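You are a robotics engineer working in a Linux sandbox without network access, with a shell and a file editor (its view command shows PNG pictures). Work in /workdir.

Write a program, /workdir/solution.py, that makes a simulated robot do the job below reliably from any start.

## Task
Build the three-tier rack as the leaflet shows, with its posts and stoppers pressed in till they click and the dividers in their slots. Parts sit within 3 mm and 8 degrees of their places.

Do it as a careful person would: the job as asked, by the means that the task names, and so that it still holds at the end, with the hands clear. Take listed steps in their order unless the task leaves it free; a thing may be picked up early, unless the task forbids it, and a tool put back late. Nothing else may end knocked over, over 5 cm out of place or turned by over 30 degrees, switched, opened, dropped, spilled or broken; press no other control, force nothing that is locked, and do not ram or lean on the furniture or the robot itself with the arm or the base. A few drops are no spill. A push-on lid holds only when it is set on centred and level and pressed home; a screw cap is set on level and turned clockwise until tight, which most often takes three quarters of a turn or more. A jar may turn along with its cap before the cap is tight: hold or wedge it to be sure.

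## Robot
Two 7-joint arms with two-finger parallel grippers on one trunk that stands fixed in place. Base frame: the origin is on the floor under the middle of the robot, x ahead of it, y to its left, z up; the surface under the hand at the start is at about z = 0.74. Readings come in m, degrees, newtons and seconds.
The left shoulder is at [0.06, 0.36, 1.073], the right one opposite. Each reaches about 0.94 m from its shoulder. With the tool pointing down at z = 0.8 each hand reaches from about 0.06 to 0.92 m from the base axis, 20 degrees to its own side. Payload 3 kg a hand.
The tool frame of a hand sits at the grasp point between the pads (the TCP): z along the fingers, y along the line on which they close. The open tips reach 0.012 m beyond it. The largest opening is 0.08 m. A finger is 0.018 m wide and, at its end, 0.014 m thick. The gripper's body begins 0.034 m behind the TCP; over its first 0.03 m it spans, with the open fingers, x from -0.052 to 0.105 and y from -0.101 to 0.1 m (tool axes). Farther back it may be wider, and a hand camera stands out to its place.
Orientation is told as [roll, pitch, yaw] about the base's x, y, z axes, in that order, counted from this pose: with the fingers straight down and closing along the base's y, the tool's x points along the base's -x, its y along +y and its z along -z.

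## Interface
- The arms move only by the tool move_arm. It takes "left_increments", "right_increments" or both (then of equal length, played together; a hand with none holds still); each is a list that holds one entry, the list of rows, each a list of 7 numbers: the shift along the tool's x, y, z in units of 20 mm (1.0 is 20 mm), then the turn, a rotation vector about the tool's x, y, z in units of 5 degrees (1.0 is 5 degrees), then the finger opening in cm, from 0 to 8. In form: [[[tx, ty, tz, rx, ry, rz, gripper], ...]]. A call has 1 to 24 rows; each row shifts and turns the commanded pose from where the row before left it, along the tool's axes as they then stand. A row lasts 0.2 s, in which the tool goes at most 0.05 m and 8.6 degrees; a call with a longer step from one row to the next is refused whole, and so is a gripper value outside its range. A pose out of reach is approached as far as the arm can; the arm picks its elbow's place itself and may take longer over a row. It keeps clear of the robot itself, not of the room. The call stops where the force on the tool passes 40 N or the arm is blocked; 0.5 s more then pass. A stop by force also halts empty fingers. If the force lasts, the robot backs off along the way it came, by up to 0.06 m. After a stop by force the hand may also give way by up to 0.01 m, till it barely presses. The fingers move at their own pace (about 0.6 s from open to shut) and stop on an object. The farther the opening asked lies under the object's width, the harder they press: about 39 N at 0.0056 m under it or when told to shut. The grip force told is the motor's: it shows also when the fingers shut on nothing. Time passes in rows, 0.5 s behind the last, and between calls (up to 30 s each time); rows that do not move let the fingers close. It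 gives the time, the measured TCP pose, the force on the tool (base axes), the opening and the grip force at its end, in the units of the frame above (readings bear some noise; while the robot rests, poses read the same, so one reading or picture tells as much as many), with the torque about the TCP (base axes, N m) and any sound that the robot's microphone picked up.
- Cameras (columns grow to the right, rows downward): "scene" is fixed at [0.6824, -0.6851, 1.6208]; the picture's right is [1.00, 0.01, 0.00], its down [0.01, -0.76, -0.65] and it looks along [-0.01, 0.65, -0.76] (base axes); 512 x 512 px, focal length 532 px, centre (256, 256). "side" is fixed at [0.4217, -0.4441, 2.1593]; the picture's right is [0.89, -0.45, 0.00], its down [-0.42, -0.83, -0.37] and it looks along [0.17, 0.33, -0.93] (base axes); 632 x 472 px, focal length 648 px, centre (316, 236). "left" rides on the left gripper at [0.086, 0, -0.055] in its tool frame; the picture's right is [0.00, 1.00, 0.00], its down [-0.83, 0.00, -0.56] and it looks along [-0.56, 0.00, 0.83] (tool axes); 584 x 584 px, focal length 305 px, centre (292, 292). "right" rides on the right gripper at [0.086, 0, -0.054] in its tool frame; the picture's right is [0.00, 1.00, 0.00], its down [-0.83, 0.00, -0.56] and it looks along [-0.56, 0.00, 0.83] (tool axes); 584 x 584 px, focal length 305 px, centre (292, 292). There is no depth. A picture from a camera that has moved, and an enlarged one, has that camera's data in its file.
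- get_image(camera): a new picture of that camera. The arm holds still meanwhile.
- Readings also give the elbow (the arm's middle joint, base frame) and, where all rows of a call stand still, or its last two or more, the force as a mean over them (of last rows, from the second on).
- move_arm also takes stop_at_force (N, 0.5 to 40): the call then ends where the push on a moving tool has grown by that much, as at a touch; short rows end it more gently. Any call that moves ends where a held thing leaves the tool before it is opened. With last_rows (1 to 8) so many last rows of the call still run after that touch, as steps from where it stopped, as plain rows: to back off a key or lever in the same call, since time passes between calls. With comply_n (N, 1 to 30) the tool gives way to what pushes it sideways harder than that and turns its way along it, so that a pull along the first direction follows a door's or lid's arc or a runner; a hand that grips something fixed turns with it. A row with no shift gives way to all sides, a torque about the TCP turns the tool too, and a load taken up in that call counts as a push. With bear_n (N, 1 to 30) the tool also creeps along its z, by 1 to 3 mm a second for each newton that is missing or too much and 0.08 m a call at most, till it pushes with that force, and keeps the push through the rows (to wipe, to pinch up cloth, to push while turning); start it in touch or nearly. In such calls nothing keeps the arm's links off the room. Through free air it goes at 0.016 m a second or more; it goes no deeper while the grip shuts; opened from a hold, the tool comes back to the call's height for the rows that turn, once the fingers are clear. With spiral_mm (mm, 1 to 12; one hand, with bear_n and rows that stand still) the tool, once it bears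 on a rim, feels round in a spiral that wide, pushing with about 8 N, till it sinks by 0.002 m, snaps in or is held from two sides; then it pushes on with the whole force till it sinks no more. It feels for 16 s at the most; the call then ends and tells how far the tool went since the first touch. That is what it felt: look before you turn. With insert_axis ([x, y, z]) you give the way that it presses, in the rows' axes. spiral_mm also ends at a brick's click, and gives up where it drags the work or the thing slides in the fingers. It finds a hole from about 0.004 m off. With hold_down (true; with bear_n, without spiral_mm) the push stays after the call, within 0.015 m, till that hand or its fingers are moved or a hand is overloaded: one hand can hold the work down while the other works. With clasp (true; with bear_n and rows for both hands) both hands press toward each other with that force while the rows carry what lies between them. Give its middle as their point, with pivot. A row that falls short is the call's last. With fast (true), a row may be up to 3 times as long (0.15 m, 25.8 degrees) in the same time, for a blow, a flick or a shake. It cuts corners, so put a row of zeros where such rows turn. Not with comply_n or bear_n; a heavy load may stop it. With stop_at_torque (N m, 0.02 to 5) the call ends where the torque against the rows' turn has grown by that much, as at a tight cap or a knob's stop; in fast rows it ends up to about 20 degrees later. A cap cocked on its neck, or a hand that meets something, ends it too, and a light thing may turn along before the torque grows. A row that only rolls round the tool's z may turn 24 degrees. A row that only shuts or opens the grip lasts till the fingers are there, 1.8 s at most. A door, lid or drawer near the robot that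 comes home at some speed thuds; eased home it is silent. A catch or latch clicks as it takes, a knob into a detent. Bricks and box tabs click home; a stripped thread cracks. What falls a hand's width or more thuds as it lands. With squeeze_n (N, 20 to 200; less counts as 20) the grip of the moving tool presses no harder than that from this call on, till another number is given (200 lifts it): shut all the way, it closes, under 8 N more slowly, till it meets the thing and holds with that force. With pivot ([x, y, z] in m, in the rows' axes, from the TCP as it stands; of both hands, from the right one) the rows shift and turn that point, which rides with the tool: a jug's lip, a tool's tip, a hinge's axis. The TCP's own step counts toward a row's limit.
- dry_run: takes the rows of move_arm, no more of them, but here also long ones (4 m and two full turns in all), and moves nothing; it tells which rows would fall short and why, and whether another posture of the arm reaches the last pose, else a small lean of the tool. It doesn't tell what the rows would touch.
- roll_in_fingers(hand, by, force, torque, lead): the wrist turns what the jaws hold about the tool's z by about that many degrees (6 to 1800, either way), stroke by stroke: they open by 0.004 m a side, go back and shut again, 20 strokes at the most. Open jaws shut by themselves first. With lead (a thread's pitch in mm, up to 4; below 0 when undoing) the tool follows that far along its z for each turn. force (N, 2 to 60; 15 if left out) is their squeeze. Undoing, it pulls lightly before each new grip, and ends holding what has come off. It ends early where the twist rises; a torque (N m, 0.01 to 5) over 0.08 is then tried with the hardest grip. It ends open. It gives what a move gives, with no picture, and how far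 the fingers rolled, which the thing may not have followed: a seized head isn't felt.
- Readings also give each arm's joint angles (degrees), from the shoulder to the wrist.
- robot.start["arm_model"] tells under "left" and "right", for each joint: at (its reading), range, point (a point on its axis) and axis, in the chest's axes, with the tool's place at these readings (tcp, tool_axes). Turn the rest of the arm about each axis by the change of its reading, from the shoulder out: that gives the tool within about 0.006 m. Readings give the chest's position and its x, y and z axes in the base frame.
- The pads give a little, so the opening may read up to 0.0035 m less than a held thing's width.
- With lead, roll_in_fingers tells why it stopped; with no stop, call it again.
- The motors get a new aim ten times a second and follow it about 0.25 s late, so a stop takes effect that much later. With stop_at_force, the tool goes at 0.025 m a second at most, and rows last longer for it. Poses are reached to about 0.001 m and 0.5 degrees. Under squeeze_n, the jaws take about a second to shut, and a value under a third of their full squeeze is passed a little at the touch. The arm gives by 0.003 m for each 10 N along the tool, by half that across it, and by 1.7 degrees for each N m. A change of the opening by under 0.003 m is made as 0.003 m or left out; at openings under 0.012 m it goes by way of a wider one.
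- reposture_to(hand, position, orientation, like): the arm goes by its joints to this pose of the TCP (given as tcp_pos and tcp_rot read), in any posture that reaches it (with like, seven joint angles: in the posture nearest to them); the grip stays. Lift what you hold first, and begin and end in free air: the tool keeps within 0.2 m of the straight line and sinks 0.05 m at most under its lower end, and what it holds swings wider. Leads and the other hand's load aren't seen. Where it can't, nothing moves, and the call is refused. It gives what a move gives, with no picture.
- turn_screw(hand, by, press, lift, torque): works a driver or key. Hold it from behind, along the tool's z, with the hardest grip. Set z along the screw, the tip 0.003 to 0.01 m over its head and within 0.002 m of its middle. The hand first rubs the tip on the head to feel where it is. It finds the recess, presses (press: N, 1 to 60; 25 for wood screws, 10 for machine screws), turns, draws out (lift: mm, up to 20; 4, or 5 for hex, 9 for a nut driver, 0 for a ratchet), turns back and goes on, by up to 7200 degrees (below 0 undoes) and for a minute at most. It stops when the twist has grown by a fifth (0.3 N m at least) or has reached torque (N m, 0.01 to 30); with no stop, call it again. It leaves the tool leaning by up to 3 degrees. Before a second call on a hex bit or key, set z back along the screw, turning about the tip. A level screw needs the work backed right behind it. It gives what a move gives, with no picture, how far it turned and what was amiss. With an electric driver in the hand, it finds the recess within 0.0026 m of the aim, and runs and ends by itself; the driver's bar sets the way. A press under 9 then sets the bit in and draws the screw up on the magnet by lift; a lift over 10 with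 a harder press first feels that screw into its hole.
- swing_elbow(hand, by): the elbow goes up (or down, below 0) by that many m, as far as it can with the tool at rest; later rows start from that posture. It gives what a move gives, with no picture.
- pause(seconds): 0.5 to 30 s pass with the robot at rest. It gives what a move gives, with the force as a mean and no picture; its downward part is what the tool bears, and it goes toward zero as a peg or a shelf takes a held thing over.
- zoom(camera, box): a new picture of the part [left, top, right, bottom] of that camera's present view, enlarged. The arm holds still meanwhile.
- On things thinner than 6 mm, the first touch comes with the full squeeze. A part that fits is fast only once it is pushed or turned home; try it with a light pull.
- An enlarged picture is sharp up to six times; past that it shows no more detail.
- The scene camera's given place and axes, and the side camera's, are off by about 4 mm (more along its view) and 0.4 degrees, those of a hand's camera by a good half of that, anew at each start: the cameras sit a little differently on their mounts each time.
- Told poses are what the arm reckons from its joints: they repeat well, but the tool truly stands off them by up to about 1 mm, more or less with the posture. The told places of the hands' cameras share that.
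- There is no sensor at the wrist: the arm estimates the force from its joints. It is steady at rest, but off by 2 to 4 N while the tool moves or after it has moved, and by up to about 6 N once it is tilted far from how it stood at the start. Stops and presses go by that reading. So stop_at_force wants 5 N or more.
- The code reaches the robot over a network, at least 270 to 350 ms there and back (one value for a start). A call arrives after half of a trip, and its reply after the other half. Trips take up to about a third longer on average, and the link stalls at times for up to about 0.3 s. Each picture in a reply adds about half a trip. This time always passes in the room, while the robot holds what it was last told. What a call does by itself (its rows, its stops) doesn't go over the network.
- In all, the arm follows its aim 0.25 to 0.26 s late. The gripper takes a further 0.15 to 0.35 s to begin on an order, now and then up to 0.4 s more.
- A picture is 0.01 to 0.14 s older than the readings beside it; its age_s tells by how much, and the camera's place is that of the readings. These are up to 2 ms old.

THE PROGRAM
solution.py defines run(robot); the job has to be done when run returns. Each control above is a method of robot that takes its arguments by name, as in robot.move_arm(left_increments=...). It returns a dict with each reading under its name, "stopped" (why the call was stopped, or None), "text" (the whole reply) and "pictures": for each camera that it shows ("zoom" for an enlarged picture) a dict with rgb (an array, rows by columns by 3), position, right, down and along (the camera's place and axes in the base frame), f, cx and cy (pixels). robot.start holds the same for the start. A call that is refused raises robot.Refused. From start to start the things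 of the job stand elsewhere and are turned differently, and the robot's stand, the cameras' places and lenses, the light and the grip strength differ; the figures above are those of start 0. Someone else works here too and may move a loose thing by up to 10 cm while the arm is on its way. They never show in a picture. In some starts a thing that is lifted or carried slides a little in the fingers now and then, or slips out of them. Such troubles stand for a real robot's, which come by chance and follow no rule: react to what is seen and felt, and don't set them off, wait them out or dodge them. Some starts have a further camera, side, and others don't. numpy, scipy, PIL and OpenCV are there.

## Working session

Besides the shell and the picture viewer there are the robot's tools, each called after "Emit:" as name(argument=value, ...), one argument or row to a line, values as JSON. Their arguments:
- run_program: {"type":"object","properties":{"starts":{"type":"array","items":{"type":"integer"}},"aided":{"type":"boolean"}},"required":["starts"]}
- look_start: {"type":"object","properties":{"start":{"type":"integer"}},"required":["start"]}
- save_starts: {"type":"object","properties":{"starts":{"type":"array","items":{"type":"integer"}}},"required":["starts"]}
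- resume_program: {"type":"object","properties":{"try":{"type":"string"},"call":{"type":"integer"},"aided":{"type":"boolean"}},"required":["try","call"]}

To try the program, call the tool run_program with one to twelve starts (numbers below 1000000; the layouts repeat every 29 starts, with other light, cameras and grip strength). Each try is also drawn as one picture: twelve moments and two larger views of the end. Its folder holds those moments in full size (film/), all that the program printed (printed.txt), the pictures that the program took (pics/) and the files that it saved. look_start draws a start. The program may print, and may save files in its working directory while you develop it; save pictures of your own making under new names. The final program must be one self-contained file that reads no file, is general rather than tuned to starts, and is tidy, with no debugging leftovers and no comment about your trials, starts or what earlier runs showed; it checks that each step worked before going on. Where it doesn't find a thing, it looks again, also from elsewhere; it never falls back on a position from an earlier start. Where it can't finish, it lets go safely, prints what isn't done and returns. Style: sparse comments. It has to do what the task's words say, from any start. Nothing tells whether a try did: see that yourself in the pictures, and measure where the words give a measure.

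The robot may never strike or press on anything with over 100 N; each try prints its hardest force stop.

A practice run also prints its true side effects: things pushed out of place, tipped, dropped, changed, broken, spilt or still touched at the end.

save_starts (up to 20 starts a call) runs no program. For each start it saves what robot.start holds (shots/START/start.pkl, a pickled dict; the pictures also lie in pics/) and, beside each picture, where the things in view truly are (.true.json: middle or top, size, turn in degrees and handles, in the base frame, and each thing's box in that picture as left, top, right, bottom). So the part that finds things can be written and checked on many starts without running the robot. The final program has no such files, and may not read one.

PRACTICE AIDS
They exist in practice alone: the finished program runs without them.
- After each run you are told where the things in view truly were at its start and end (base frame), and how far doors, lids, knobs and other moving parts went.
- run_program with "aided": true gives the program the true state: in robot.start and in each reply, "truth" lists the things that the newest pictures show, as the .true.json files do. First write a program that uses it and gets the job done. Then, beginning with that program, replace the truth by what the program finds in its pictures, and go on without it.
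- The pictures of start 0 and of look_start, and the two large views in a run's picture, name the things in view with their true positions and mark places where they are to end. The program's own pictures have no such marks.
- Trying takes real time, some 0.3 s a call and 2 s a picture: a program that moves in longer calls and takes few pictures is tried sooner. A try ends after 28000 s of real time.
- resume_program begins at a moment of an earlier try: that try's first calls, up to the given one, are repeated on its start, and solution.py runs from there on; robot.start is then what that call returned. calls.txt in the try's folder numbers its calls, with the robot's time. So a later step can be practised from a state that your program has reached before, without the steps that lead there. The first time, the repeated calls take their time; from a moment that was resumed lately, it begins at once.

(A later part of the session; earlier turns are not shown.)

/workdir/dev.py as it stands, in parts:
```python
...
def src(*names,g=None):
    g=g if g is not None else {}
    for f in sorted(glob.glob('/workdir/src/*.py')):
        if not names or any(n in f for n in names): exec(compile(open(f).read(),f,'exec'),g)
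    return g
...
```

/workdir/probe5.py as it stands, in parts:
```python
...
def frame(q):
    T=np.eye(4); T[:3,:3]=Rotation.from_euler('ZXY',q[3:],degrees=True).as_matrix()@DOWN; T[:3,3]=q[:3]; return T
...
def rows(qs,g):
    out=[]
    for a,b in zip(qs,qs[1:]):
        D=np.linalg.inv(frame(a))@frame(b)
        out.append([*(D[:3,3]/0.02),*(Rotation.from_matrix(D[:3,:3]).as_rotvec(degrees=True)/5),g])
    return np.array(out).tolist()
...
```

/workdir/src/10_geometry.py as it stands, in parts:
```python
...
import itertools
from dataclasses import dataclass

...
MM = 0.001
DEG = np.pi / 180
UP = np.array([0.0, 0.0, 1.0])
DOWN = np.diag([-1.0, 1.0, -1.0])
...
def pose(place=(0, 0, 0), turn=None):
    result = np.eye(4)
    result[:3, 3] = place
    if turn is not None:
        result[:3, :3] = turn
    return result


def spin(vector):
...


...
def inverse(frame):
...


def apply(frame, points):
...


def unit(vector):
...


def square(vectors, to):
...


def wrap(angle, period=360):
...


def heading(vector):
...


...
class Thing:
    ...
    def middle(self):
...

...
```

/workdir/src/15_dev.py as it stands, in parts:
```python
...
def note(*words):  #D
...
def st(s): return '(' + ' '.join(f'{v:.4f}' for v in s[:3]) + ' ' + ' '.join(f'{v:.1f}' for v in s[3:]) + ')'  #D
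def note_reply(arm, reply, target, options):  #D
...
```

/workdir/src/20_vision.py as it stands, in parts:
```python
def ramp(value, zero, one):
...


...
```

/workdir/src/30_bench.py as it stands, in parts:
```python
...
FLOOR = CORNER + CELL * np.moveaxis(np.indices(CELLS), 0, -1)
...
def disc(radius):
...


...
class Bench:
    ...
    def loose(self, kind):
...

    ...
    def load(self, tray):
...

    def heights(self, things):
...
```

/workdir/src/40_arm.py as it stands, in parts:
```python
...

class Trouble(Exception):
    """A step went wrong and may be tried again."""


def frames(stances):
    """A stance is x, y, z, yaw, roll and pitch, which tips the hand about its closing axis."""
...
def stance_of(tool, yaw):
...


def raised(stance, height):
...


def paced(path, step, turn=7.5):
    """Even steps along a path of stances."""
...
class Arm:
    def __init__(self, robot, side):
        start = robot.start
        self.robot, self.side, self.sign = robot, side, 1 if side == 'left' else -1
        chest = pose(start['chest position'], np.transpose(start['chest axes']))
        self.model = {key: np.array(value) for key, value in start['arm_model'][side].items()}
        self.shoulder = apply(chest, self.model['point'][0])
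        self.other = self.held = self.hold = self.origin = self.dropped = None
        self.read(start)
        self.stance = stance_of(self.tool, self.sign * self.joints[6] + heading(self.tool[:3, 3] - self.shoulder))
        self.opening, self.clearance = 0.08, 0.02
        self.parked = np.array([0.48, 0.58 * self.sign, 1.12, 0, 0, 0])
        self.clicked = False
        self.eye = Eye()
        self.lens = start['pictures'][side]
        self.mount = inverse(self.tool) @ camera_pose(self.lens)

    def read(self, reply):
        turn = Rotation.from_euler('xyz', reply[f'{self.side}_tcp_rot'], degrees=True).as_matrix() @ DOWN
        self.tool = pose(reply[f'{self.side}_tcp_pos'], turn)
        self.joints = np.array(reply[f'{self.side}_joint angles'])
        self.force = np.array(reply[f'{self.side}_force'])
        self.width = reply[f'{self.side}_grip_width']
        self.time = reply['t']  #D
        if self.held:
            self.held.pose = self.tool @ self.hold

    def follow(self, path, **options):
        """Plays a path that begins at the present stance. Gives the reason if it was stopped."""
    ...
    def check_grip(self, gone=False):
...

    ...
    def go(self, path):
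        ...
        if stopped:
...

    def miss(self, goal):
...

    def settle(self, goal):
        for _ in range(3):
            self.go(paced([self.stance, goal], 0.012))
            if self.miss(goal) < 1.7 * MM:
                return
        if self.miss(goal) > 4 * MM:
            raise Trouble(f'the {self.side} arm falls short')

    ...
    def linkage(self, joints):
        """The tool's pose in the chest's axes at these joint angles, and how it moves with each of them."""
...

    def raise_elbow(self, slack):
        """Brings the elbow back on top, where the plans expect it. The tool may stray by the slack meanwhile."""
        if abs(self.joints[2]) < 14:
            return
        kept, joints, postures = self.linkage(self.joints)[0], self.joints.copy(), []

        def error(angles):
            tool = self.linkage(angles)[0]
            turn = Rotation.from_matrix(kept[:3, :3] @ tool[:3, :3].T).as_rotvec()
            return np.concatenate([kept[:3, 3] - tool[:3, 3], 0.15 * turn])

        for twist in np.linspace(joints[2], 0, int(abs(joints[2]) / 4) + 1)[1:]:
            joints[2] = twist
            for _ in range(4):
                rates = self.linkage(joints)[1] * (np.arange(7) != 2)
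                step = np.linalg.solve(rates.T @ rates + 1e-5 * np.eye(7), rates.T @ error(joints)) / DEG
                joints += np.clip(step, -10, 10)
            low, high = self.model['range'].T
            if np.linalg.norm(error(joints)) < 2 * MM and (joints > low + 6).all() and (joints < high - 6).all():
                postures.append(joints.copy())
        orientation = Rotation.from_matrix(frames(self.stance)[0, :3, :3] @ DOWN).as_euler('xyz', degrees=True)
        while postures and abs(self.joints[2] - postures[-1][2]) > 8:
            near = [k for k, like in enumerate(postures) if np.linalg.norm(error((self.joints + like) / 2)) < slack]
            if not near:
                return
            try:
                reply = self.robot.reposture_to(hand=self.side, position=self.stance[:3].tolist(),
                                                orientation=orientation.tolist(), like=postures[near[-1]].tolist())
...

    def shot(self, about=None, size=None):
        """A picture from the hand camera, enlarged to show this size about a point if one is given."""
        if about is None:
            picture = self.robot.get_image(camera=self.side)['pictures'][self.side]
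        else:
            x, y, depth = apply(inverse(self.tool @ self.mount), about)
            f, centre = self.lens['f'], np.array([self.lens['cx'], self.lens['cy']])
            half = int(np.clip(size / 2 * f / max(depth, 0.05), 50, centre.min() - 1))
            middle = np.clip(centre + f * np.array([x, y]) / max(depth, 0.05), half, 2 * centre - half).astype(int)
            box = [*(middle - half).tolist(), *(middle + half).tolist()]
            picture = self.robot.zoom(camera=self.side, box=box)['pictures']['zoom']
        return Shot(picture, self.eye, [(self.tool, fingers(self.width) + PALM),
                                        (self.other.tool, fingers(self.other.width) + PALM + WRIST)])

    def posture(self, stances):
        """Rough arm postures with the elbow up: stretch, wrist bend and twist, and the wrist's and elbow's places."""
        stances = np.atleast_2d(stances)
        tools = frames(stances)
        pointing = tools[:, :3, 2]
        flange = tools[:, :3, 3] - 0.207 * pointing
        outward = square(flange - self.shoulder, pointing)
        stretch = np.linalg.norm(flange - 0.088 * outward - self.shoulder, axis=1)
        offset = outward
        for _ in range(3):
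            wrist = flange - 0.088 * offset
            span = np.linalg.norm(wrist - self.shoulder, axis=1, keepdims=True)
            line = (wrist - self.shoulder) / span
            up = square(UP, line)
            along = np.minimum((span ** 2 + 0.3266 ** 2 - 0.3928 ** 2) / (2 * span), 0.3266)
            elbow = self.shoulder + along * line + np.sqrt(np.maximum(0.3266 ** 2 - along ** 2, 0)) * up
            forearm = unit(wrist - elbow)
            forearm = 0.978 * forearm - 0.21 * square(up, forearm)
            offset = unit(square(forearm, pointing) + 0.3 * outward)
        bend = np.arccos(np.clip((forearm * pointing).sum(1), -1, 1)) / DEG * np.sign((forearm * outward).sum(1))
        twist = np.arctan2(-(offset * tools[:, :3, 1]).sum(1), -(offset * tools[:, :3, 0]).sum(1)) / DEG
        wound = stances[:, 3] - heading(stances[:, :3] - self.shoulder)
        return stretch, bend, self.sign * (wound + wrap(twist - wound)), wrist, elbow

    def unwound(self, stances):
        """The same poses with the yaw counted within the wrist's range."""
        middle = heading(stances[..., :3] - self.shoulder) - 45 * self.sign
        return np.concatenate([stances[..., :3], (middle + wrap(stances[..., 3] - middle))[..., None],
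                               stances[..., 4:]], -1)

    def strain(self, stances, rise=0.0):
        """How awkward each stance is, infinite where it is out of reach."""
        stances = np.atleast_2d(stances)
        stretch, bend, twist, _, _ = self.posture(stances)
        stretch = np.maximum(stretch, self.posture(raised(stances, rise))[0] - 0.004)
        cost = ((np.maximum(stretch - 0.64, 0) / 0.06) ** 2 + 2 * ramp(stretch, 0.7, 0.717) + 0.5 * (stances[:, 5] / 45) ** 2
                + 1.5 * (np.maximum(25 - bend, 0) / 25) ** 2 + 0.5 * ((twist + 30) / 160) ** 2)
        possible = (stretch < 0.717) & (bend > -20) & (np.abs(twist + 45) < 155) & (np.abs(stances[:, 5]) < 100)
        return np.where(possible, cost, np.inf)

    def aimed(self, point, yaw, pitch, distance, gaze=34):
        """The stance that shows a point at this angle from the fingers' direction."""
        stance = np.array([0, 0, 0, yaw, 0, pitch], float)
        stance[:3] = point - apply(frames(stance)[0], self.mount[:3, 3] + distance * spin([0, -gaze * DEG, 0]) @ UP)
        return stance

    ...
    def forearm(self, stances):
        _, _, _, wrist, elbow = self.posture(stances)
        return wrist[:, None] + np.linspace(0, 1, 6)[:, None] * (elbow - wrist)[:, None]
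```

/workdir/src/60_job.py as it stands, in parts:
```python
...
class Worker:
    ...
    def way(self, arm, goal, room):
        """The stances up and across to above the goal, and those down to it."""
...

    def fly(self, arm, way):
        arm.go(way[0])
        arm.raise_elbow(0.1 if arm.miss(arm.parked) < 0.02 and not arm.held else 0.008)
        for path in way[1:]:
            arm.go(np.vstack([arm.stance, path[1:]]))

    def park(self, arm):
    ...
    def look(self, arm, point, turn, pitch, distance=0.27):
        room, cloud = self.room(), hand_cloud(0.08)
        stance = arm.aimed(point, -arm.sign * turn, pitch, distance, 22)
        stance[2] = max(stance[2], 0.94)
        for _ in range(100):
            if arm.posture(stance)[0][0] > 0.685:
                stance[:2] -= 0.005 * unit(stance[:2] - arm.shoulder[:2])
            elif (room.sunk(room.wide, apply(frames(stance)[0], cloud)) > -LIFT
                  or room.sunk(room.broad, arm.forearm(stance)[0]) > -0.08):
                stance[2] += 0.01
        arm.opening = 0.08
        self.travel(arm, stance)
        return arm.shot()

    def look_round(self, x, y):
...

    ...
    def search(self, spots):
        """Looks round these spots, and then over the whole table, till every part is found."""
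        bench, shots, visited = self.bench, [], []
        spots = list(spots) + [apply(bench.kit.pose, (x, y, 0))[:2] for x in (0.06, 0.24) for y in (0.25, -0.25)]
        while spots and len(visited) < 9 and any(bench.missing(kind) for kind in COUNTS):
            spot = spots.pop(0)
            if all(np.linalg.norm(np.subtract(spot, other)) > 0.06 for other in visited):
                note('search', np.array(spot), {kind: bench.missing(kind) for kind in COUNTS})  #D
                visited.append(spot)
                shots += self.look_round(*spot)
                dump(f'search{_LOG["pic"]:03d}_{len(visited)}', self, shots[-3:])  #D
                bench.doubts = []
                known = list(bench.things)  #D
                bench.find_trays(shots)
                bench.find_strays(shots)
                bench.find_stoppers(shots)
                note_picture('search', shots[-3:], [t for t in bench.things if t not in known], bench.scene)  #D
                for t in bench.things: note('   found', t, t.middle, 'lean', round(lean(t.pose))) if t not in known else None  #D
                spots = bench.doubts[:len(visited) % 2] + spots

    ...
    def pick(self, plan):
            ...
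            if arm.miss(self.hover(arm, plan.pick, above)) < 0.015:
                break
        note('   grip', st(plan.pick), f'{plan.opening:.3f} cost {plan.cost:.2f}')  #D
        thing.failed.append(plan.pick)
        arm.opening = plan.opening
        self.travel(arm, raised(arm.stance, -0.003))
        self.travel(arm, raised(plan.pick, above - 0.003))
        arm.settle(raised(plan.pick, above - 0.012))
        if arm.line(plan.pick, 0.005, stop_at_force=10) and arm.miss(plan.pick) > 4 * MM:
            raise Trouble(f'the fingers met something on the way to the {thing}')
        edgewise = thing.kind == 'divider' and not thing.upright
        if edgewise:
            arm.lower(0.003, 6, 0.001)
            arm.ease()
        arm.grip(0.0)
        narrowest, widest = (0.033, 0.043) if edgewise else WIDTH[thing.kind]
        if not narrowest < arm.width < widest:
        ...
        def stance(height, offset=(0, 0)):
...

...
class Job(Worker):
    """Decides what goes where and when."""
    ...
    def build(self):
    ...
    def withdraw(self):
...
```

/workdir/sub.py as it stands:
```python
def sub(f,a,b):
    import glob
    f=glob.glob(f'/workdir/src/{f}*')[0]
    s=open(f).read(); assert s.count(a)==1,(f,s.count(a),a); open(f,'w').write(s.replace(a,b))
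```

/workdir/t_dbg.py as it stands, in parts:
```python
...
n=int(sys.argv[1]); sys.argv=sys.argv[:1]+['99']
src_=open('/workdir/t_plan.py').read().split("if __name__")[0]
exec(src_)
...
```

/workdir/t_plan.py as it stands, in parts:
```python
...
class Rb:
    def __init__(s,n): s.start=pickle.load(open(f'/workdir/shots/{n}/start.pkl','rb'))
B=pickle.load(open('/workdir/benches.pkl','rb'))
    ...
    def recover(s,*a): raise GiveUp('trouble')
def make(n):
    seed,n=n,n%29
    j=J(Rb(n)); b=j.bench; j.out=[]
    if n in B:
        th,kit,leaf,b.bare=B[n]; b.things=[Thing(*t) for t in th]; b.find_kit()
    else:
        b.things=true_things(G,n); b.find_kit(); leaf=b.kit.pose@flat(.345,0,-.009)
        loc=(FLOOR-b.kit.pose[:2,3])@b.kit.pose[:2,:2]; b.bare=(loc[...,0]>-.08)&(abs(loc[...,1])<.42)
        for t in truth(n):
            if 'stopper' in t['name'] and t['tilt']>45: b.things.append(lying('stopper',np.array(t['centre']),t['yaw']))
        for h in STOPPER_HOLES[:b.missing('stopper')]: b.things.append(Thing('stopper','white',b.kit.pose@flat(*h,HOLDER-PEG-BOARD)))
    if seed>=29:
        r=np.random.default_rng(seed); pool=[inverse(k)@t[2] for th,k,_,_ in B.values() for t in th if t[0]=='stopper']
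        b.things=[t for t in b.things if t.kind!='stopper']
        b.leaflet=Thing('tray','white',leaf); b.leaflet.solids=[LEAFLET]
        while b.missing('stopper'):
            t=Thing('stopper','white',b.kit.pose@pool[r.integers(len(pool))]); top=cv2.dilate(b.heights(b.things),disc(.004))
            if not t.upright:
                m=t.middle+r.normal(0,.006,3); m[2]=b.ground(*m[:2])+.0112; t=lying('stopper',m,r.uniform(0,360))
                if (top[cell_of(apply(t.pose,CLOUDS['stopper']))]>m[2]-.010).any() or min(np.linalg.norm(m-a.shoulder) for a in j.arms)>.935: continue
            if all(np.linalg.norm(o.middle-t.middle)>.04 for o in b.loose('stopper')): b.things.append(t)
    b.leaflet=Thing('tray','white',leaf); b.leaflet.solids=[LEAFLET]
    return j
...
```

```bash
cd /workdir && cat > t_ik.py <<'E'
import re,sys,pickle
from dev import *
G=src(); globals().update(G)
class Rb:
    def __init__(s,n): s.start=pickle.load(open(f'/workdir/shots/{n%29}/start.pkl','rb'))
def entries(run):
    for l in open(run+'/log.txt'):
        m=re.match(r"\s+t(\d+) (\w) \((.*?)\) err (\[.*?\]) (\[.*?\]).* q (\[.*?\])(.*)",l)
        if m: yield int(m[1]),m[2],np.array(m[3].split(),float),np.array(eval(m[6]),float),m[7].strip()
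def sim(arm,q,path,chest,W=np.ones(7),lam=1e-4):
    q=q.copy()
    for T in frames(path):
        T=inverse(chest)@T
        for _ in range(2):
            tool,J=arm.linkage(q)
            e=np.concatenate([T[:3,3]-tool[:3,3],0.15*Rotation.from_matrix(T[:3,:3]@tool[:3,:3].T).as_rotvec()])
            q+=W*(J.T@np.linalg.solve((J*W)@J.T+lam*np.eye(6),e))/DEG
    return q
if __name__=='__main__':
  run=sys.argv[1]; n=int(run.split('start')[1]); r=Rb(n); arms={s[0]:Arm(r,s) for s in('left','right')}
  chest=pose(r.start['chest position'],np.transpose(r.start['chest axes']))
  last={}
  for t,side,s,q,rest in entries(run):
    if side in last and 'elbow' not in rest:
        s0,q0=last[side]
        if np.abs(q-q0).max()>20:
            p=sim(arms[side],q0,paced([s0,s],0.01,3),chest)
            print(t,side,q0.astype(int).tolist(),'->',q.astype(int).tolist(),'pred',np.rint(p).astype(int).tolist())
    last[side]=s,q
E
python3 t_ik.py runs/015_start80 | head -70
```

```text
12 l [14, -5, 4, 120, 0, 65, 17] -> [20, 22, 3, 111, -12, 34, 31] pred [19, 22, 4, 111, -13, 34, 32]
16 l [20, 22, 3, 111, -12, 34, 31] -> [4, 38, 20, 82, -14, 62, -64] pred [3, 38, 21, 82, -14, 63, -64]
23 l [19, 36, -1, 82, 1, 62, -72] -> [20, 21, 4, 114, -33, 27, -120] pred [21, 21, 2, 115, -32, 27, -120]
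27 r [5, -8, 6, 123, 1, 64, 11] -> [-10, 23, 0, 110, 5, 33, -14] pred [-9, 23, -2, 109, 6, 33, -14]
32 r [-10, 23, 0, 110, 5, 33, -14] -> [-19, 42, 13, 73, -9, 66, -96] pred [-19, 42, 13, 73, -10, 66, -96]
37 r [-19, 42, 13, 73, -9, 66, -96] -> [-35, 23, 25, 117, -26, 18, -161] pred [-35, 23, 26, 117, -26, 18, -160]
45 l [20, 21, 4, 114, -33, 27, -120] -> [-7, -2, -13, 140, -2, 43, -39] pred [2, -2, -22, 141, -3, 43, -39]
47 l [-7, -2, -13, 140, -2, 43, -39] -> [-11, -16, -15, 128, -4, 67, -24] pred [-12, -16, -14, 128, -4, 67, -24]
52 r [-11, 21, 2, 118, -3, 16, -176] -> [26, 13, -5, 117, -23, 30, -131] pred [22, 13, -1, 117, -25, 31, -130]
75 r [26, 13, -5, 117, -23, 30, -131] -> [18, 74, -12, 50, -24, 27, -123] pred [18, 74, -13, 50, -23, 27, -124]
92 r [13, 75, -5, 51, -26, 20, -137] -> [22, 47, -13, 86, 14, 49, -34] pred [23, 47, -14, 86, 14, 49, -34]
97 r [22, 47, -13, 86, 14, 49, -34] -> [24, 29, -16, 125, 76, 46, 41] pred [24, 29, -16, 125, 76, 46, 41]
124 r [9, 23, 0, 127, 67, 41, 47] -> [13, 44, 2, 91, -2, 46, -20] pred [14, 44, 1, 91, -1, 45, -20]
130 r [13, 44, 2, 91, -2, 46, -20] -> [6, 72, 16, 53, -39, 29, -146] pred [6, 73, 16, 53, -39, 29, -145]
148 r [12, 76, 6, 45, -16, 39, -160] -> [90, 48, -51, 130, -31, 3, -75] pred [92, 50, -51, 131, -18, 2, -85]
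171 r [40, 27, -3, 126, -82, 31, -47] -> [10, 25, -2, 125, 1, 31, -25] pred [10, 25, -2, 125, 0, 31, -25]
173 r [10, 25, -2, 125, 1, 31, -25] -> [10, 26, -8, 124, 7, 30, -3] pred [11, 26, -8, 124, 8, 30, -3]
186 r [12, 28, -9, 123, 9, 29, -4] -> [24, 47, -6, 82, 6, 51, 16] pred [25, 47, -7, 82, 7, 51, 16]
192 l [-26, -15, -1, 128, 0, 67, -27] -> [-12, 46, 37, 89, 14, 43, -86] pred [-1, 42, 22, 88, 28, 46, -94]
209 r [24, 48, -6, 82, 6, 50, 16] -> [6, 26, -9, 123, 7, 31, -8] pred [7, 26, -10, 123, 8, 31, -9]
223 r [5, 28, -8, 123, 7, 29, -8] -> [19, 44, -5, 88, 5, 48, 12] pred [19, 44, -5, 88, 5, 48, 11]
243 l [15, 40, 2, 87, 44, 51, -102] -> [14, -19, -38, 127, -13, 68, -18] pred [-3, -16, -23, 127, -7, 67, -22]
248 r [20, 46, -6, 88, 6, 47, 11] -> [26, 33, 12, 109, -3, 28, -23] pred [26, 33, 11, 109, -3, 28, -23]
262 r [26, 34, 11, 109, -3, 27, -22] -> [21, 57, 2, 62, 0, 49, -8] pred [21, 57, 1, 62, 1, 49, -9]
267 l [-26, -15, -1, 128, 0, 67, -28] -> [-16, 34, 37, 112, 23, 16, -68] pred [-4, 30, 26, 111, 38, 19, -79]
297 l [17, 28, 2, 108, 57, 26, -90] -> [12, -18, -36, 127, -12, 68, -18] pred [0, -16, -25, 127, -8, 68, -22]
302 r [21, 57, 2, 61, 0, 50, -8] -> [30, 43, 6, 86, -5, 51, -7] pred [31, 43, 5, 86, -4, 51, -8]
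316 r [30, 44, 6, 86, -6, 50, -7] -> [6, 52, 3, 68, -3, 60, -35] pred [6, 52, 3, 68, -3, 60, -35]
321 l [-27, -14, -1, 127, 0, 67, -28] -> [8, 45, 30, 93, -2, 16, -35] pred [11, 44, 27, 93, 4, 15, -38]
343 l [35, 41, -1, 90, 44, 22, -63] -> [20, -20, -44, 127, -14, 69, -16] pred [15, -18, -39, 127, -12, 68, -18]
349 r [6, 52, 4, 67, -3, 62, -37] -> [32, 41, 11, 90, -9, 50, -14] pred [32, 41, 10, 90, -9, 50, -14]
363 r [32, 43, 10, 90, -10, 48, -13] -> [3, 28, 8, 110, -5, 42, -46] pred [4, 28, 7, 110, -5, 42, -47]
369 l [-27, -14, -1, 127, 0, 67, -28] -> [23, 28, 25, 113, -77, 19, 82] pred [12, 32, 38, 113, -83, 24, 83]
386 l [42, 26, 4, 114, -66, 11, 77] -> [-26, 35, 43, 114, -34, 44, -24] pred [-23, 33, 39, 114, -30, 43, -26]
404 l [15, 28, 0, 115, 0, 37, -45] -> [30, 47, 5, 77, -4, 56, -24] pred [32, 47, 3, 77, -2, 56, -24]
407 r [2, 27, 8, 110, -5, 43, -47] -> [-12, 0, 35, 144, 39, 15, -58] pred [-1, 0, 24, 144, 39, 15, -58]
428 l [30, 46, 5, 77, -4, 57, -25] -> [20, 46, -9, 90, 6, 34, 9] pred [21, 46, -10, 90, 7, 34, 9]
442 l [19, 49, -8, 89, 6, 31, 10] -> [39, 52, -11, 65, 2, 53, 33] pred [39, 52, -10, 65, 2, 53, 33]
446 r [-12, 0, 35, 144, 39, 15, -58] -> [-32, 15, 19, 110, 36, 60, -108] pred [-31, 15, 19, 110, 37, 60, -108]
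465 l [39, 52, -10, 64, 2, 55, 32] -> [4, -17, -29, 128, -9, 68, -20] pred [12, -19, -36, 127, -12, 68, -18]
472 r [-14, 15, 1, 109, 41, 63, -110] -> [29, 49, 9, 77, 6, 54, -88] pred [29, 49, 9, 77, 6, 53, -88]
487 r [30, 50, 8, 76, 7, 53, -89] -> [15, 40, -11, 77, 17, 56, -47] pred [15, 40, -11, 77, 17, 56, -47]
492 l [-27, -15, -1, 127, 0, 67, -28] -> [16, 32, 24, 97, -16, 19, 1] pred [15, 32, 24, 97, -17, 19, 2]
518 l [32, 29, 6, 97, 7, 18, -15] -> [0, -16, -26, 127, -8, 68, -22] pred [1, -16, -26, 127, -8, 68, -22]
524 r [14, 39, -10, 76, 16, 57, -46] -> [65, 43, -22, 97, 6, 24, 30] pred [66, 43, -23, 97, 8, 24, 29]
540 r [49, 42, -5, 96, -19, 24, 47] -> [20, 43, 3, 74, -7, 41, 12] pred [20, 43, 4, 74, -8, 41, 12]
544 l [-26, -14, -1, 127, 0, 67, -28] -> [-9, 30, 25, 92, 27, 46, -80] pred [-4, 29, 19, 92, 31, 47, -82]
565 l [7, 28, 6, 91, 40, 50, -86] -> [-6, -16, -20, 128, -6, 67, -23] pred [-12, -15, -15, 128, -4, 67, -24]
570 r [20, 43, 4, 73, -7, 42, 11] -> [29, 51, 16, 76, -12, 43, -14] pred [28, 51, 17, 77, -12, 43, -14]
586 r [39, 51, 2, 77, 4, 41, -23] -> [11, 16, -3, 113, 14, 44, -62] pred [9, 16, 0, 113, 13, 44, -61]
591 l [-26, -15, -1, 128, 0, 67, -28] -> [4, 21, 47, 114, -62, 27, 65] pred [3, 22, 49, 114, -63, 28, 66]
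616 l [47, 14, 1, 117, -38, 17, 51] -> [-32, 29, 48, 125, -33, 40, -81] pred [-9, 21, 25, 127, -15, 35, -93]
633 l [11, 21, 6, 127, -4, 32, -101] -> [27, 41, 10, 71, -7, 68, -83] pred [27, 41, 9, 71, -6, 68, -83]
637 r [10, 15, -2, 113, 14, 45, -62] -> [12, -28, 34, 154, -23, 25, 65] pred [1, -33, 47, 155, -6, 23, 52]
659 r [42, -23, 4, 152, -47, 33, 82] -> [130, -82, -105, 78, -83, 66, 18] pred [0, 49, -5, 83, 11, 37, -20]
676 l [26, 40, 11, 71, -7, 69, -83] -> [-9, -15, -17, 127, -5, 67, -24] pred [-8, -15, -18, 127, -5, 67, -24]
682 r [131, -84, -107, 77, -85, 64, 19] -> [136, -76, -84, 95, -68, 85, -38] pred [135, -75, -85, 95, -67, 84, -39]
688 l [-26, -15, -2, 128, 0, 67, -28] -> [-7, -14, 47, 133, 7, 21, 6] pred [-6, -13, 46, 133, 7, 21, 7]
706 r [137, -80, -80, 94, -72, 90, -37] -> [101, -82, -99, 116, -87, 79, 36] pred [101, -82, -99, 116, -87, 79, 36]
721 r [102, -80, -102, 115, -86, 75, 36] -> [148, -66, -93, 74, -66, 94, 42] pred [148, -68, -90, 74, -69, 96, 42]
726 l [35, -9, 5, 133, -15, 21, 22] -> [27, 19, -4, 92, 38, 51, -71] pred [29, 19, -6, 92, 39, 51, -71]
742 r [149, -79, -79, 74, -82, 104, 45] -> [98, -83, -99, 113, -87, 79, 30] pred [97, -95, -92, 113, -96, 90, 30]
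756 l [27, 19, -4, 92, 38, 51, -71] -> [4, -17, -29, 128, -9, 68, -20] pred [-1, -17, -24, 128, -7, 68, -22]
763 r [99, -80, -102, 113, -85, 75, 30] -> [158, -67, -94, 67, -67, 95, 44] pred [158, -69, -92, 67, -70, 96, 45]
770 l [-26, -15, -1, 128, 0, 67, -27] -> [-4, 31, 26, 76, 24, 66, -80] pred [1, 30, 18, 76, 28, 67, -82]
786 r [157, -72, -89, 68, -73, 98, 46] -> [134, -76, -83, 112, -75, 92, 37] pred [134, -76, -83, 112, -75, 92, 37]
789 r [136, -87, -77, 111, -83, 101, 38] -> [136, -81, -100, 114, -86, 78, 38] pred [134, -95, -92, 114, -96, 90, 38]
804 r [136, -81, -102, 113, -86, 76, 38] -> [128, -70, -82, 96, -70, 96, 17] pred [128, -69, -83, 96, -69, 95, 16]
808 l [14, 29, 1, 75, 37, 70, -86] -> [35, 7, 5, 112, 25, 29, -39] pred [36, 7, 4, 112, 25, 29, -39]
823 r [130, -79, -74, 95, -77, 104, 18] -> [72, -77, -61, 121, -63, 106, 20] pred [79, -88, -57, 120, -70, 117, 24]Exception ignored on flushing sys.stdout:
BrokenPipeError: [Errno 32] Broken pipe
```

```bash
cd /workdir && cat > t_post.py <<'E'
from t_ik import *
import glob
def posture(self, stances, reg, its):
        stances = np.atleast_2d(stances)
        tools = frames(stances)
        pointing = tools[:, :3, 2]
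        flange = tools[:, :3, 3] - 0.207 * pointing
        outward = square(flange - self.shoulder, pointing)
        offset = outward
        for _ in range(its):
            wrist = flange - 0.088 * offset
            span = np.linalg.norm(wrist - self.shoulder, axis=1, keepdims=True)
            line = (wrist - self.shoulder) / span
            up = square(UP, line)
            along = np.minimum((span ** 2 + 0.3266 ** 2 - 0.3928 ** 2) / (2 * span), 0.3266)
            elbow = self.shoulder + along * line + np.sqrt(np.maximum(0.3266 ** 2 - along ** 2, 0)) * up
            forearm = unit(wrist - elbow)
            forearm = 0.978 * forearm - 0.21 * square(up, forearm)
            offset = unit(square(forearm, pointing) + reg * outward)
        bend = np.arccos(np.clip((forearm * pointing).sum(1), -1, 1)) / DEG
        roll = np.arccos(np.clip((unit(np.cross(forearm,pointing))*np.cross(up,line)).sum(1),-1,1))/DEG
        twist = np.arctan2(-(offset * tools[:, :3, 1]).sum(1), -(offset * tools[:, :3, 0]).sum(1)) / DEG
        wound = stances[:, 3] - heading(stances[:, :3] - self.shoulder)
        return roll[0],bend[0], (self.sign * (wound + wrap(twist - wound)))[0]
for run in sorted(glob.glob('runs/015*')):
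    n=int(run.split('start')[1]); r=Rb(n); arms={s[0]:Arm(r,s) for s in('left','right')}
    for t,side,s,q,rest in entries(run):
        if 'elbow' in rest and abs(q[2])<5 and (abs(q[4])>50 or q[5]<22):
            print(n,t,side,s,q[4:],*[np.rint(posture(arms[side],s,*a)) for a in((.3,3),(0,4),(0,12))])
E
python3 t_post.py
```

```text
58 38 r [  0.701   -0.2416   0.9524 170.       0.      24.9   ] [ -27.   20. -137.] [  27.   19. -140.] [  25.   20. -138.] [  25.   19. -138.]
58 66 r [  0.6364  -0.1762   0.8262   0.       0.     -11.9   ] [-11.  17.  28.] [12. 17. 27.] [12. 17. 28.] [12. 17. 28.]
58 191 l [  0.7379   0.0842   0.9243 -60.       0.1    -36.1   ] [ 53.  26. -84.] [ 57.  27. -79.] [ 54.  27. -83.] [ 54.  27. -84.]
58 241 r [  0.7379  -0.06     0.9239  60.       0.1    -35.8   ] [ 51.  26. -80.] [ 55.  26. -76.] [ 52.  26. -80.] [ 52.  26. -81.]
58 279 r [  0.5743  -0.0106   0.9575  45.2     -0.1    -25.7   ] [ 18.  13. -27.] [ 20.  13. -26.] [ 17.  13. -26.] [ 18.  13. -27.]
58 425 l [  0.6138   0.2641   0.8645 -59.9     -0.1    -45.1   ] [  89.   35. -134.] [  93.   36. -126.] [  88.   36. -133.] [  89.   36. -134.]
59 344 r [  0.6434  -0.1004   0.9243  60.       0.2    -35.6   ] [ 65.  22. -94.] [ 71.  22. -90.] [ 64.  22. -92.] [ 66.  22. -94.]
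59 365 l [  0.6896   0.2163   0.8654 -45.3     -0.1    -30.    ] [ 60.  16. -86.] [ 69.  17. -85.] [ 57.  17. -82.] [ 61.  17. -87.]
59 392 r [  0.5984  -0.2661   0.9236  45.1      0.2    -36.1   ] [  79.   20. -107.] [  88.   20. -103.] [  75.   20. -102.] [  79.   20. -107.]
59 452 l [  0.7437   0.2147   0.8652 -44.8     -0.1    -38.3   ] [  74.   19. -100.] [ 84.  20. -98.] [ 70.  20. -94.] [  75.   20. -100.]
60 67 r [  0.6779  -0.0026   0.8153 170.8      0.      44.8   ] [-87.  26. -60.] [ 95.  28. -66.] [ 86.  27. -63.] [ 89.  27. -60.]
60 306 r [  0.7252  -0.0546   0.9241  60.2      0.1    -36.2   ] [ 53.  25. -82.] [ 58.  25. -78.] [ 54.  25. -81.] [ 55.  25. -82.]
60 356 l [  0.722    0.0898   0.9236 -59.9      0.     -36.    ] [ 55.  25. -86.] [ 59.  26. -81.] [ 56.  26. -85.] [ 56.  26. -86.]
60 393 r [  0.5855  -0.0548   0.9235  60.1     -0.2    -36.    ] [ 74.  16. -97.] [ 87.  16. -97.] [ 66.  17. -88.] [ 74.  16. -96.]
60 530 l [  0.6397   0.2504   0.8652 -45.1      0.1    -37.7   ] [  92.   19. -119.] [ 103.   20. -116.] [  85.   20. -113.] [  92.   19. -119.]
60 846 r [  0.6844  -0.0847   1.0428  59.9      0.2    -44.6   ] [ 62.  29. -88.] [ 66.  29. -82.] [ 62.  29. -87.] [ 63.  29. -88.]
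60 851 l [  0.5152   0.0181   1.1341 -30.1     -0.2    -36.    ] [-10.  20.  15.] [12. 20. 15.] [10. 20. 15.] [11. 20. 16.]
60 877 r [  0.6816  -0.3165   0.8261 101.4      0.4     38.1   ] [-52.  52. -51.] [ 52.  51. -57.] [ 52.  52. -51.] [ 52.  52. -51.]
60 960 l [  0.8224   0.1242   1.0489 -75.       0.1    -55.    ] [ 63.  57. -99.] [ 64.  57. -94.] [ 63.  57. -99.] [ 63.  57. -99.]
60 1063 r [  0.5756  -0.167    0.8    175.7     -0.2     11.8   ] [ -25.   11. -134.] [  25.   11. -137.] [  23.   11. -135.] [  23.   11. -134.]
60 1084 r [  0.8245  -0.0851   1.0474  75.1      0.1    -77.3   ] [  89.   61. -117.] [  92.   63. -111.] [  91.   63. -117.] [  91.   63. -117.]
75 369 l [  0.6418  -0.0039   0.9567 -45.1      0.1    -26.    ] [ 18.  18. -28.] [ 18.  18. -26.] [ 17.  18. -28.] [ 17.  18. -28.]
79 373 r [  0.6364  -0.1225   0.9234  60.       0.1    -36.1   ] [ 69.  23. -99.] [ 74.  23. -94.] [ 66.  23. -96.] [ 69.  23. -99.]
79 393 l [  0.6911   0.2525   0.8647 -45.2     -0.2    -29.7   ] [ 60.  18. -90.] [ 67.  18. -86.] [ 58.  19. -86.] [ 61.  19. -90.]
79 421 r [  0.5955  -0.2893   0.9235  44.8      0.     -35.8   ] [  78.   21. -108.] [  85.   21. -103.] [  74.   21. -104.] [  78.   21. -108.]
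80 38 r [  0.7226  -0.4654   0.9523 169.9     -0.1     24.9   ] [  -3.   16. -176.] [   1.   16. -178.] [   1.   16. -178.] [   1.   16. -178.]
80 100 r [  0.5909  -0.2166   0.8075 -94.9      0.5     38.3   ] [70. 40. 43.] [72. 39. 50.] [70. 40. 43.] [70. 40. 43.]
80 153 r [  0.5288  -0.0398   0.7832 159.9      0.      38.8   ] [-86.  31. -43.] [ 91.  32. -50.] [ 86.  32. -44.] [ 87.  32. -43.]
80 270 l [  0.7137   0.1198   0.9243 -60.1      0.2    -36.    ] [ 57.  26. -90.] [ 61.  26. -85.] [ 58.  27. -89.] [ 58.  27. -90.]
80 371 l [  0.5045  -0.1515   0.9239 -30.      -0.2    -36.    ] [-66.  11.  77.] [88. 10. 88.] [37. 13. 48.] [40. 13. 51.]
80 595 l [  0.5065  -0.1524   1.0292 -29.9      0.1    -35.9   ] [-38.  17.  51.] [41. 17. 48.] [36. 17. 49.] [38. 17. 51.]
80 833 l [   0.5791   -0.2132    0.8273 -195.2       0.       44.9   ] [-79.  20. -75.] [ 90.  23. -78.] [ 77.  23. -80.] [ 82.  22. -75.]
80 854 l [  0.6749  -0.0487   1.0425 -59.6      0.1    -43.4   ] [ 51.  21. -70.] [ 58.  21. -67.] [ 52.  22. -69.] [ 54.  22. -71.]
80 960 l [  0.8127  -0.0478   1.0488 -59.6     -0.1    -49.9   ] [ 51.  31. -70.] [ 54.  31. -66.] [ 52.  32. -70.] [ 52.  32. -71.]
```

```bash
cd /workdir && cp -r src /tmp/src_015 && python3 - <<'E'
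from sub import sub
s=open('src/40_arm.py').read()
a=s.index("    def raise_elbow(self, slack):"); b=s.index("    def shot(self, about=None")
new='''    def offset(self, joints, goal):
        """How far a pose in the chest's axes is from the tool's at these joint angles, and the joints' effects."""
        tool, rates = self.linkage(joints)
        turn = Rotation.from_matrix(goal[:3, :3] @ tool[:3, :3].T).as_rotvec()
        return np.concatenate([goal[:3, 3] - tool[:3, 3], 0.15 * turn]), rates

    def solved(self, joints, goal, free=1):
        """The joint angles that reach a pose by the least motion, as the arm itself would."""
        for _ in range(3):
            error, rates = self.offset(joints, goal)
            rates = rates * free
            step = np.linalg.solve(rates.T @ rates + 1e-5 * np.eye(7), rates.T @ error) / DEG
            joints = joints + np.clip(step, -10, 10)
        return joints

    def reposture(self, stance, like):
        orientation = Rotation.from_matrix(frames(stance)[0, :3, :3] @ DOWN).as_euler('xyz', degrees=True)
        try:
            reply = self.robot.reposture_to(hand=self.side, position=stance[:3].tolist(),
                                            orientation=orientation.tolist(), like=list(map(float, like)))
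        except self.robot.Refused:
            note('      refused', st(stance), np.rint(like))  #D
            return False
        self.read(reply)
        self.stance = stance if self.miss(stance) < 5 * MM else self.unwound(stance_of(self.tool, 0.0))
        note_reply(self, reply, stance, 'elbow')  #D
        self.check_grip()
        return True

    def raise_elbow(self, slack):
        """Brings the elbow back on top, where the plans expect it. The tool may stray by the slack meanwhile."""
        if abs(self.joints[2]) < 14:
            return
        kept, joints, postures = self.linkage(self.joints)[0], self.joints, []
        free, (low, high) = np.arange(7) != 2, self.model['range'].T

        def stray(angles):
            return np.linalg.norm(self.offset(angles, kept)[0])

        for twist in np.linspace(joints[2], 0, int(abs(joints[2]) / 3) + 1)[1:]:
            joints = self.solved(np.where(free, joints, twist), kept, free)
            if stray(joints) < 2 * MM and (joints > low + 6).all() and (joints < high - 6).all():
                postures.append(joints)
        while postures and abs(self.joints[2] - postures[-1][2]) > 8:
            near = [k for k, like in enumerate(postures) if stray((self.joints + like) / 2) < slack]
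            if not near or not self.reposture(self.stance, postures[near[-1]]):
                return
            postures = postures[near[-1] + 1:]

    def glide(self, path):
        """Follows a path through free air, with a halt wherever the elbow would drift too far."""
        first, joints = 0, self.joints
        for k, tool in enumerate(inverse(self.chest) @ frames(path)):
            joints = self.solved(joints, tool)
            if abs(joints[2]) > 45 and first + 2 < k < len(path) - 2:
                self.go(np.vstack([self.stance, path[first + 1:k + 1]]))
                self.raise_elbow(0.012)
                first, joints = k, self.joints
        self.go(np.vstack([self.stance, path[first + 1:]]))

    def untangle(self):
        """Goes by the joints to the parking place if the arm has wound itself into another posture."""
        if abs(self.joints[2]) > 70 or abs(self.joints[4]) > 130 or self.joints[5] < -10:
            note('   UNTANGLE', self.joints)  #D
            self.follow(paced([self.stance, raised(self.stance, max(1.2 - self.stance[2], 0.01))], 0.02))
            for height in (0.1, 0.2, 0.3):
                if self.reposture(raised(self.parked, height), (-20, 5, 0, 100, 0, 75, -20)):
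                    return

'''
s=s[:a]+new+s[b:]
a=s.index("    def posture(self, stances):"); b=s.index("    def unwound(")
new='''    def posture(self, stances):
        """The arm's postures with the elbow on top."""
        stances = np.atleast_2d(stances)
        tools = frames(stances)
        pointing = tools[:, :3, 2]
        flange = tools[:, :3, 3] - 0.207 * pointing
        offset = square(flange - self.shoulder, pointing)
        stretch = np.linalg.norm(flange - 0.088 * offset - self.shoulder, axis=1)
        for _ in range(5):
            wrist = flange - 0.088 * offset
            span = np.linalg.norm(wrist - self.shoulder, axis=1, keepdims=True)
            line = (wrist - self.shoulder) / span
            up = square(UP, line)
            along = np.minimum((span ** 2 + 0.3266 ** 2 - 0.3928 ** 2) / (2 * span), 0.3266)
            elbow = self.shoulder + along * line + np.sqrt(np.maximum(0.3266 ** 2 - along ** 2, 0)) * up
            forearm = unit(wrist - elbow)
            forearm = 0.978 * forearm - 0.21 * square(up, forearm)
            offset = square(forearm, pointing)
        bend = np.arccos(np.clip((forearm * pointing).sum(1), -1, 1)) / DEG
        roll = np.arccos(np.clip((np.cross(offset, pointing) * np.cross(up, line)).sum(1), -1, 1)) / DEG
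        twist = np.arctan2(-(offset * tools[:, :3, 1]).sum(1), -(offset * tools[:, :3, 0]).sum(1)) / DEG
        wound = stances[:, 3] - heading(stances[:, :3] - self.shoulder)
        return Posture(stretch, roll, bend, self.sign * (wound + wrap(twist - wound)), wrist, elbow)

'''
s=s[:a]+new+s[b:]
a=s.index("        stretch, bend, twist, _, _ = self.posture(stances)"); b=s.index("    def aimed(")
new='''        stretch, roll, bend, twist, _, _ = self.posture(stances)
        cramp = np.maximum(0.44 - stretch, 0) / 0.05
        stretch = np.maximum(stretch, self.posture(raised(stances, rise)).stretch - 0.004)
        cost = ((np.maximum(stretch - 0.64, 0) / 0.06) ** 2 + 2 * ramp(stretch, 0.7, 0.717) + cramp ** 2
                + 1.5 * (np.maximum(25 - bend, 0) / 18) ** 2 + (np.maximum(roll - 70, 0) / 40) ** 2
                + 0.5 * (stances[:, 5] / 45) ** 2 + 0.5 * ((twist + 30) / 160) ** 2)
        possible = (stretch < 0.717) & (bend > 11) & (roll < 110) & (np.abs(twist + 45) < 155)
        return np.where(possible & (np.abs(stances[:, 5]) < 100), cost, np.inf)

'''
s=s[:a]+new+s[b:]
open('src/40_arm.py','w').write(s)
sub('40','''        _, _, _, wrist, elbow = self.posture(stances)
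''','''        *_, wrist, elbow = self.posture(stances)
''')
sub('40','''

class Trouble(''','''Posture = namedtuple('Posture', 'stretch roll bend twist wrist elbow')


class Trouble(''')
sub('10','from dataclasses','from collections import namedtuple\nfrom dataclasses')
sub('40','''        chest = pose(start['chest position'], np.transpose(start['chest axes']))''','''        self.chest = pose(start['chest position'], np.transpose(start['chest axes']))''')
sub('40',"apply(chest, self","apply(self.chest, self")
sub('40',"[0.48, 0.58 * self.sign, 1.12, 0, 0, 0]","[0.6, 0.57 * self.sign, 1.11, 0, 0, 0]")
sub('50','''        for _ in range(3):
            excess = np.maximum(arm.posture(path)[0] - 0.695, 0)
            excess = np.max(excess - 0.004 * gaps, axis=1) * free
''','''        for _ in range(4):
            stretch, roll, bend, *_ = arm.posture(path)
            # A straight wrist could flip over, so the hand points more nearly down there.
            straight = np.maximum(ramp(bend, 16, 8), ramp(roll, 95, 125)) * (not level)
            path[:, 5] *= 1 - 0.5 * np.max(straight - 0.12 * gaps, axis=1) * free
            excess = np.max(np.maximum(stretch - 0.695, 0) - 0.004 * gaps, axis=1) * free
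''')
sub('60','''        arm.go(way[0])
        arm.raise_elbow(0.1 if arm.miss(arm.parked) < 0.02 and not arm.held else 0.008)
        for path in way[1:]:
            arm.go(np.vstack([arm.stance, path[1:]]))
''','''        arm.glide(way[0])
        arm.raise_elbow(0.1 if arm.miss(arm.parked) < 0.02 and not arm.held else 0.008)
        for path in way[1:]:
            arm.go(np.vstack([arm.stance, path[1:]]))
''')
sub('60',"arm.posture(stance)[0][0] > 0.685","arm.posture(stance).stretch[0] > 0.685")
E
grep -n "posture(" src/*.py | cut -c1-150
```

```text
src/40_arm.py:166:    def reposture(self, stance, like):
src/40_arm.py:196:            if not near or not self.reposture(self.stance, postures[near[-1]]):
src/40_arm.py:217:                if self.reposture(raised(self.parked, height), (-20, 5, 0, 100, 0, 75, -20)):
src/40_arm.py:234:    def posture(self, stances):
src/40_arm.py:267:        stretch, roll, bend, twist, _, _ = self.posture(stances)
src/40_arm.py:269:        stretch = np.maximum(stretch, self.posture(raised(stances, rise)).stretch - 0.004)
src/40_arm.py:306:        *_, wrist, elbow = self.posture(stances)
src/50_planning.py:80:            stretch, roll, bend, *_ = arm.posture(path)
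src/60_job.py:59:            if arm.posture(stance).stretch[0] > 0.685:
```

```bash
cd /workdir && python3 - <<'E'
from sub import sub
sub('60','''            if arm.posture(stance).stretch[0] > 0.685:
                stance[:2] -= 0.005 * unit(stance[:2] - arm.shoulder[:2])
            elif (''','''            stretch, roll, bend = (value[0] for value in arm.posture(stance)[:3])
            if not 0.38 < stretch < 0.685:
                stance[:2] += 0.005 * np.sign(0.5 - stretch) * unit(stance[:2] - arm.shoulder[:2])
            elif bend < 14 or roll > 100:
                stance[5] *= 0.9
            elif (''')
E
cat > t_move.py <<'E'
# kinematic rehearsal: min-norm arm, no vision
import sys
_a=sys.argv[1:]; sys.argv[1:]=[]
exec(open('/workdir/t_plan.py').read().split("if __name__")[0].replace("def make(n):","def make(n,J=J,Rb=Rb):"))
G['note_picture']=lambda *a:None
class Fake:
    class Refused(Exception): pass
    def __init__(s,n):
        s.start=pickle.load(open(f'/workdir/shots/{n}/start.pkl','rb')); s.k={d:Arm(s,d) for d in('left','right')}
        s.q={d:a.joints.copy() for d,a in s.k.items()}; s.w={d:.08 for d in s.k}; s.t=0; s.calls=s.reps=0; s.size=.018; s.worst=np.zeros(5); s.job=None; s.close=(1,)
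    def tool(s,d): return s.k[d].chest@s.k[d].linkage(s.q[d])[0]
    def reply(s,text=''):
        r={'t':s.t,'text':text,'stopped':None}
        for d in s.k:
            T=s.tool(d); r.update({d+'_tcp_pos':T[:3,3],d+'_tcp_rot':Rotation.from_matrix(T[:3,:3]@DOWN).as_euler('xyz',degrees=True),d+'_joint angles':s.q[d],d+'_force':[0,0,0],d+'_grip_width':s.w[d]})
        return r
    def links(s,d):
        a=s.k[d]; frame,P=a.chest,[]
        for angle,point,axis in zip(s.q[d]-a.model['at'],a.model['point'],a.model['axis']):
            P.append(apply(frame,point)); turn=spin(unit(axis)*angle*DEG); frame=frame@pose(point-turn@point,turn)
        return np.array(P)
    def move_arm(s,left_increments=None,right_increments=None,**o):
        d='left' if left_increments else 'right'; rows=(left_increments or right_increments)[0]; a=s.k[d]; T=s.tool(d); lo,hi=a.model['range'].T
        assert len(rows)<=24
        top=cv2.dilate(s.job.bench.heights([t for t in s.job.bench.things if t is not s.job.left.held and t is not s.job.right.held]),disc(.002)) if len(rows)>3 else None
        if top is not None: I=np.argwhere(top[::2,::2]>.8)*2; O=np.column_stack([FLOOR[I[:,0],I[:,1]],top[I[:,0],I[:,1]]])
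        for r in rows:
            assert np.linalg.norm(r[:3])*.02<=.0501 and np.linalg.norm(r[3:6])*5<=8.6,r
            T=T@pose(np.array(r[:3])*.02,spin(np.array(r[3:6])*5*DEG)); g=inverse(a.chest)@T
            q=a.solved(s.q[d],g)
            if (q<lo).any() or (q>hi).any(): q=np.clip(a.solved(np.clip(q,lo,hi),g,(q>lo)&(q<hi)),lo,hi)
            s.q[d]=q; s.worst=np.maximum(s.worst,[abs(q[2]),abs(q[4]),-q[5]+100,q[3],abs(q[6]+45)])
            if top is not None and len(O):
                P=s.links(d); pts=P[4]+np.linspace(0,1,8)[:,None]*(P[3]-P[4])
                D=np.linalg.norm(np.concatenate([pts[:,None,:2]-O[:,:2],np.maximum(pts[:,None,2:]-O[:,2:],0)],-1),axis=2)
                s.close=min(s.close,(round(D.min(),3),round(s.t),d,int(D.min(1).argmin())))
        s.w[d]=max(rows[-1][6]/100,s.size if rows[-1][6]==0 else 0); s.t+=.2*len(rows)+.9; s.calls+=1
        return s.reply('click' if o.get('stop_at_force')==16 else '')
    def reposture_to(s,hand,position,orientation,like):
        a=s.k[hand]; g=inverse(a.chest)@pose(position,Rotation.from_euler('xyz',orientation,degrees=True).as_matrix()@DOWN); q=np.array(like)
        for _ in range(8): q=a.solved(q,g)
        s.q[hand]=q; s.t+=1.7; s.reps+=1; return s.reply()
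Arm.shot=lambda *a:None
class K(Job):
    def pick(s,p): s.left.robot.size={'divider':.004,'tray':.003,'post':.018,'stopper':.022}[p.thing.kind]; return Job.pick(s,p)
    def confirm(s,*a): pass
    def inspect(s,*a): pass
    def seated(s,*a): return True
    def search(s,*a): pass
    def watch(s,*a):
        w=Job.watch(s,*a); s.out+=[] if w else ['nowatch']; return w
for n in map(int,_a):
    j=make(n,K,Fake); r=j.left.robot; r.job=j; t0=time.time(); G['_LOG']['file']=open(f'/tmp/move{n}.txt','w')
    try:
        for t in j.bench.loose('stopper')[:2]+j.bench.loose('post')[:1]: j.look_round(*t.middle[:2])
        j.build(); j.withdraw()
    except GiveUp as e: j.out.append('FAIL')
    r.worst[2]=100-r.worst[2]
    print(n,f'{time.time()-t0:.0f}s sim {r.t:.0f} calls {r.calls} rep {r.reps} q3,q5,q6,q4,q7',np.rint(r.worst),'close',r.close,*j.out,flush=True)
E
(python3 t_move.py 0 17 > /tmp/m1.txt 2>&1 & python3 t_move.py 21 2 > /tmp/m2.txt 2>&1; wait); cat /tmp/m1.txt /tmp/m2.txt
```

```text
0 68s sim 946 calls 353 rep 66 q3,q5,q6,q4,q7 [ 55. 113. -26. 144. 164.] close (np.float64(0.137), 310, 'left', 0)
17 67s sim 882 calls 334 rep 56 q3,q5,q6,q4,q7 [ 81. 107.  -7. 147. 164.] close (np.float64(0.109), 743, 'right', 0)
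/workdir/src/40_arm.py:80: UserWarning: Gimbal lock detected. Setting third angle to zero since it is not possible to uniquely determine all angles.
  reply = self.robot.move_arm(**{f'{self.side}_increments': [rows[first:first + 24]]}, **options)
/workdir/src/40_arm.py:169: UserWarning: Gimbal lock detected. Setting third angle to zero since it is not possible to uniquely determine all angles.
  reply = self.robot.reposture_to(hand=self.side, position=stance[:3].tolist(),
21 73s sim 1002 calls 374 rep 73 q3,q5,q6,q4,q7 [ 47.  91.   8. 138. 137.] close (np.float64(0.111), 455, 'left', 0)
2 79s sim 933 calls 361 rep 67 q3,q5,q6,q4,q7 [ 48. 114.  -4. 146. 164.] close (np.float64(0.099), 857, 'left', 0)
```

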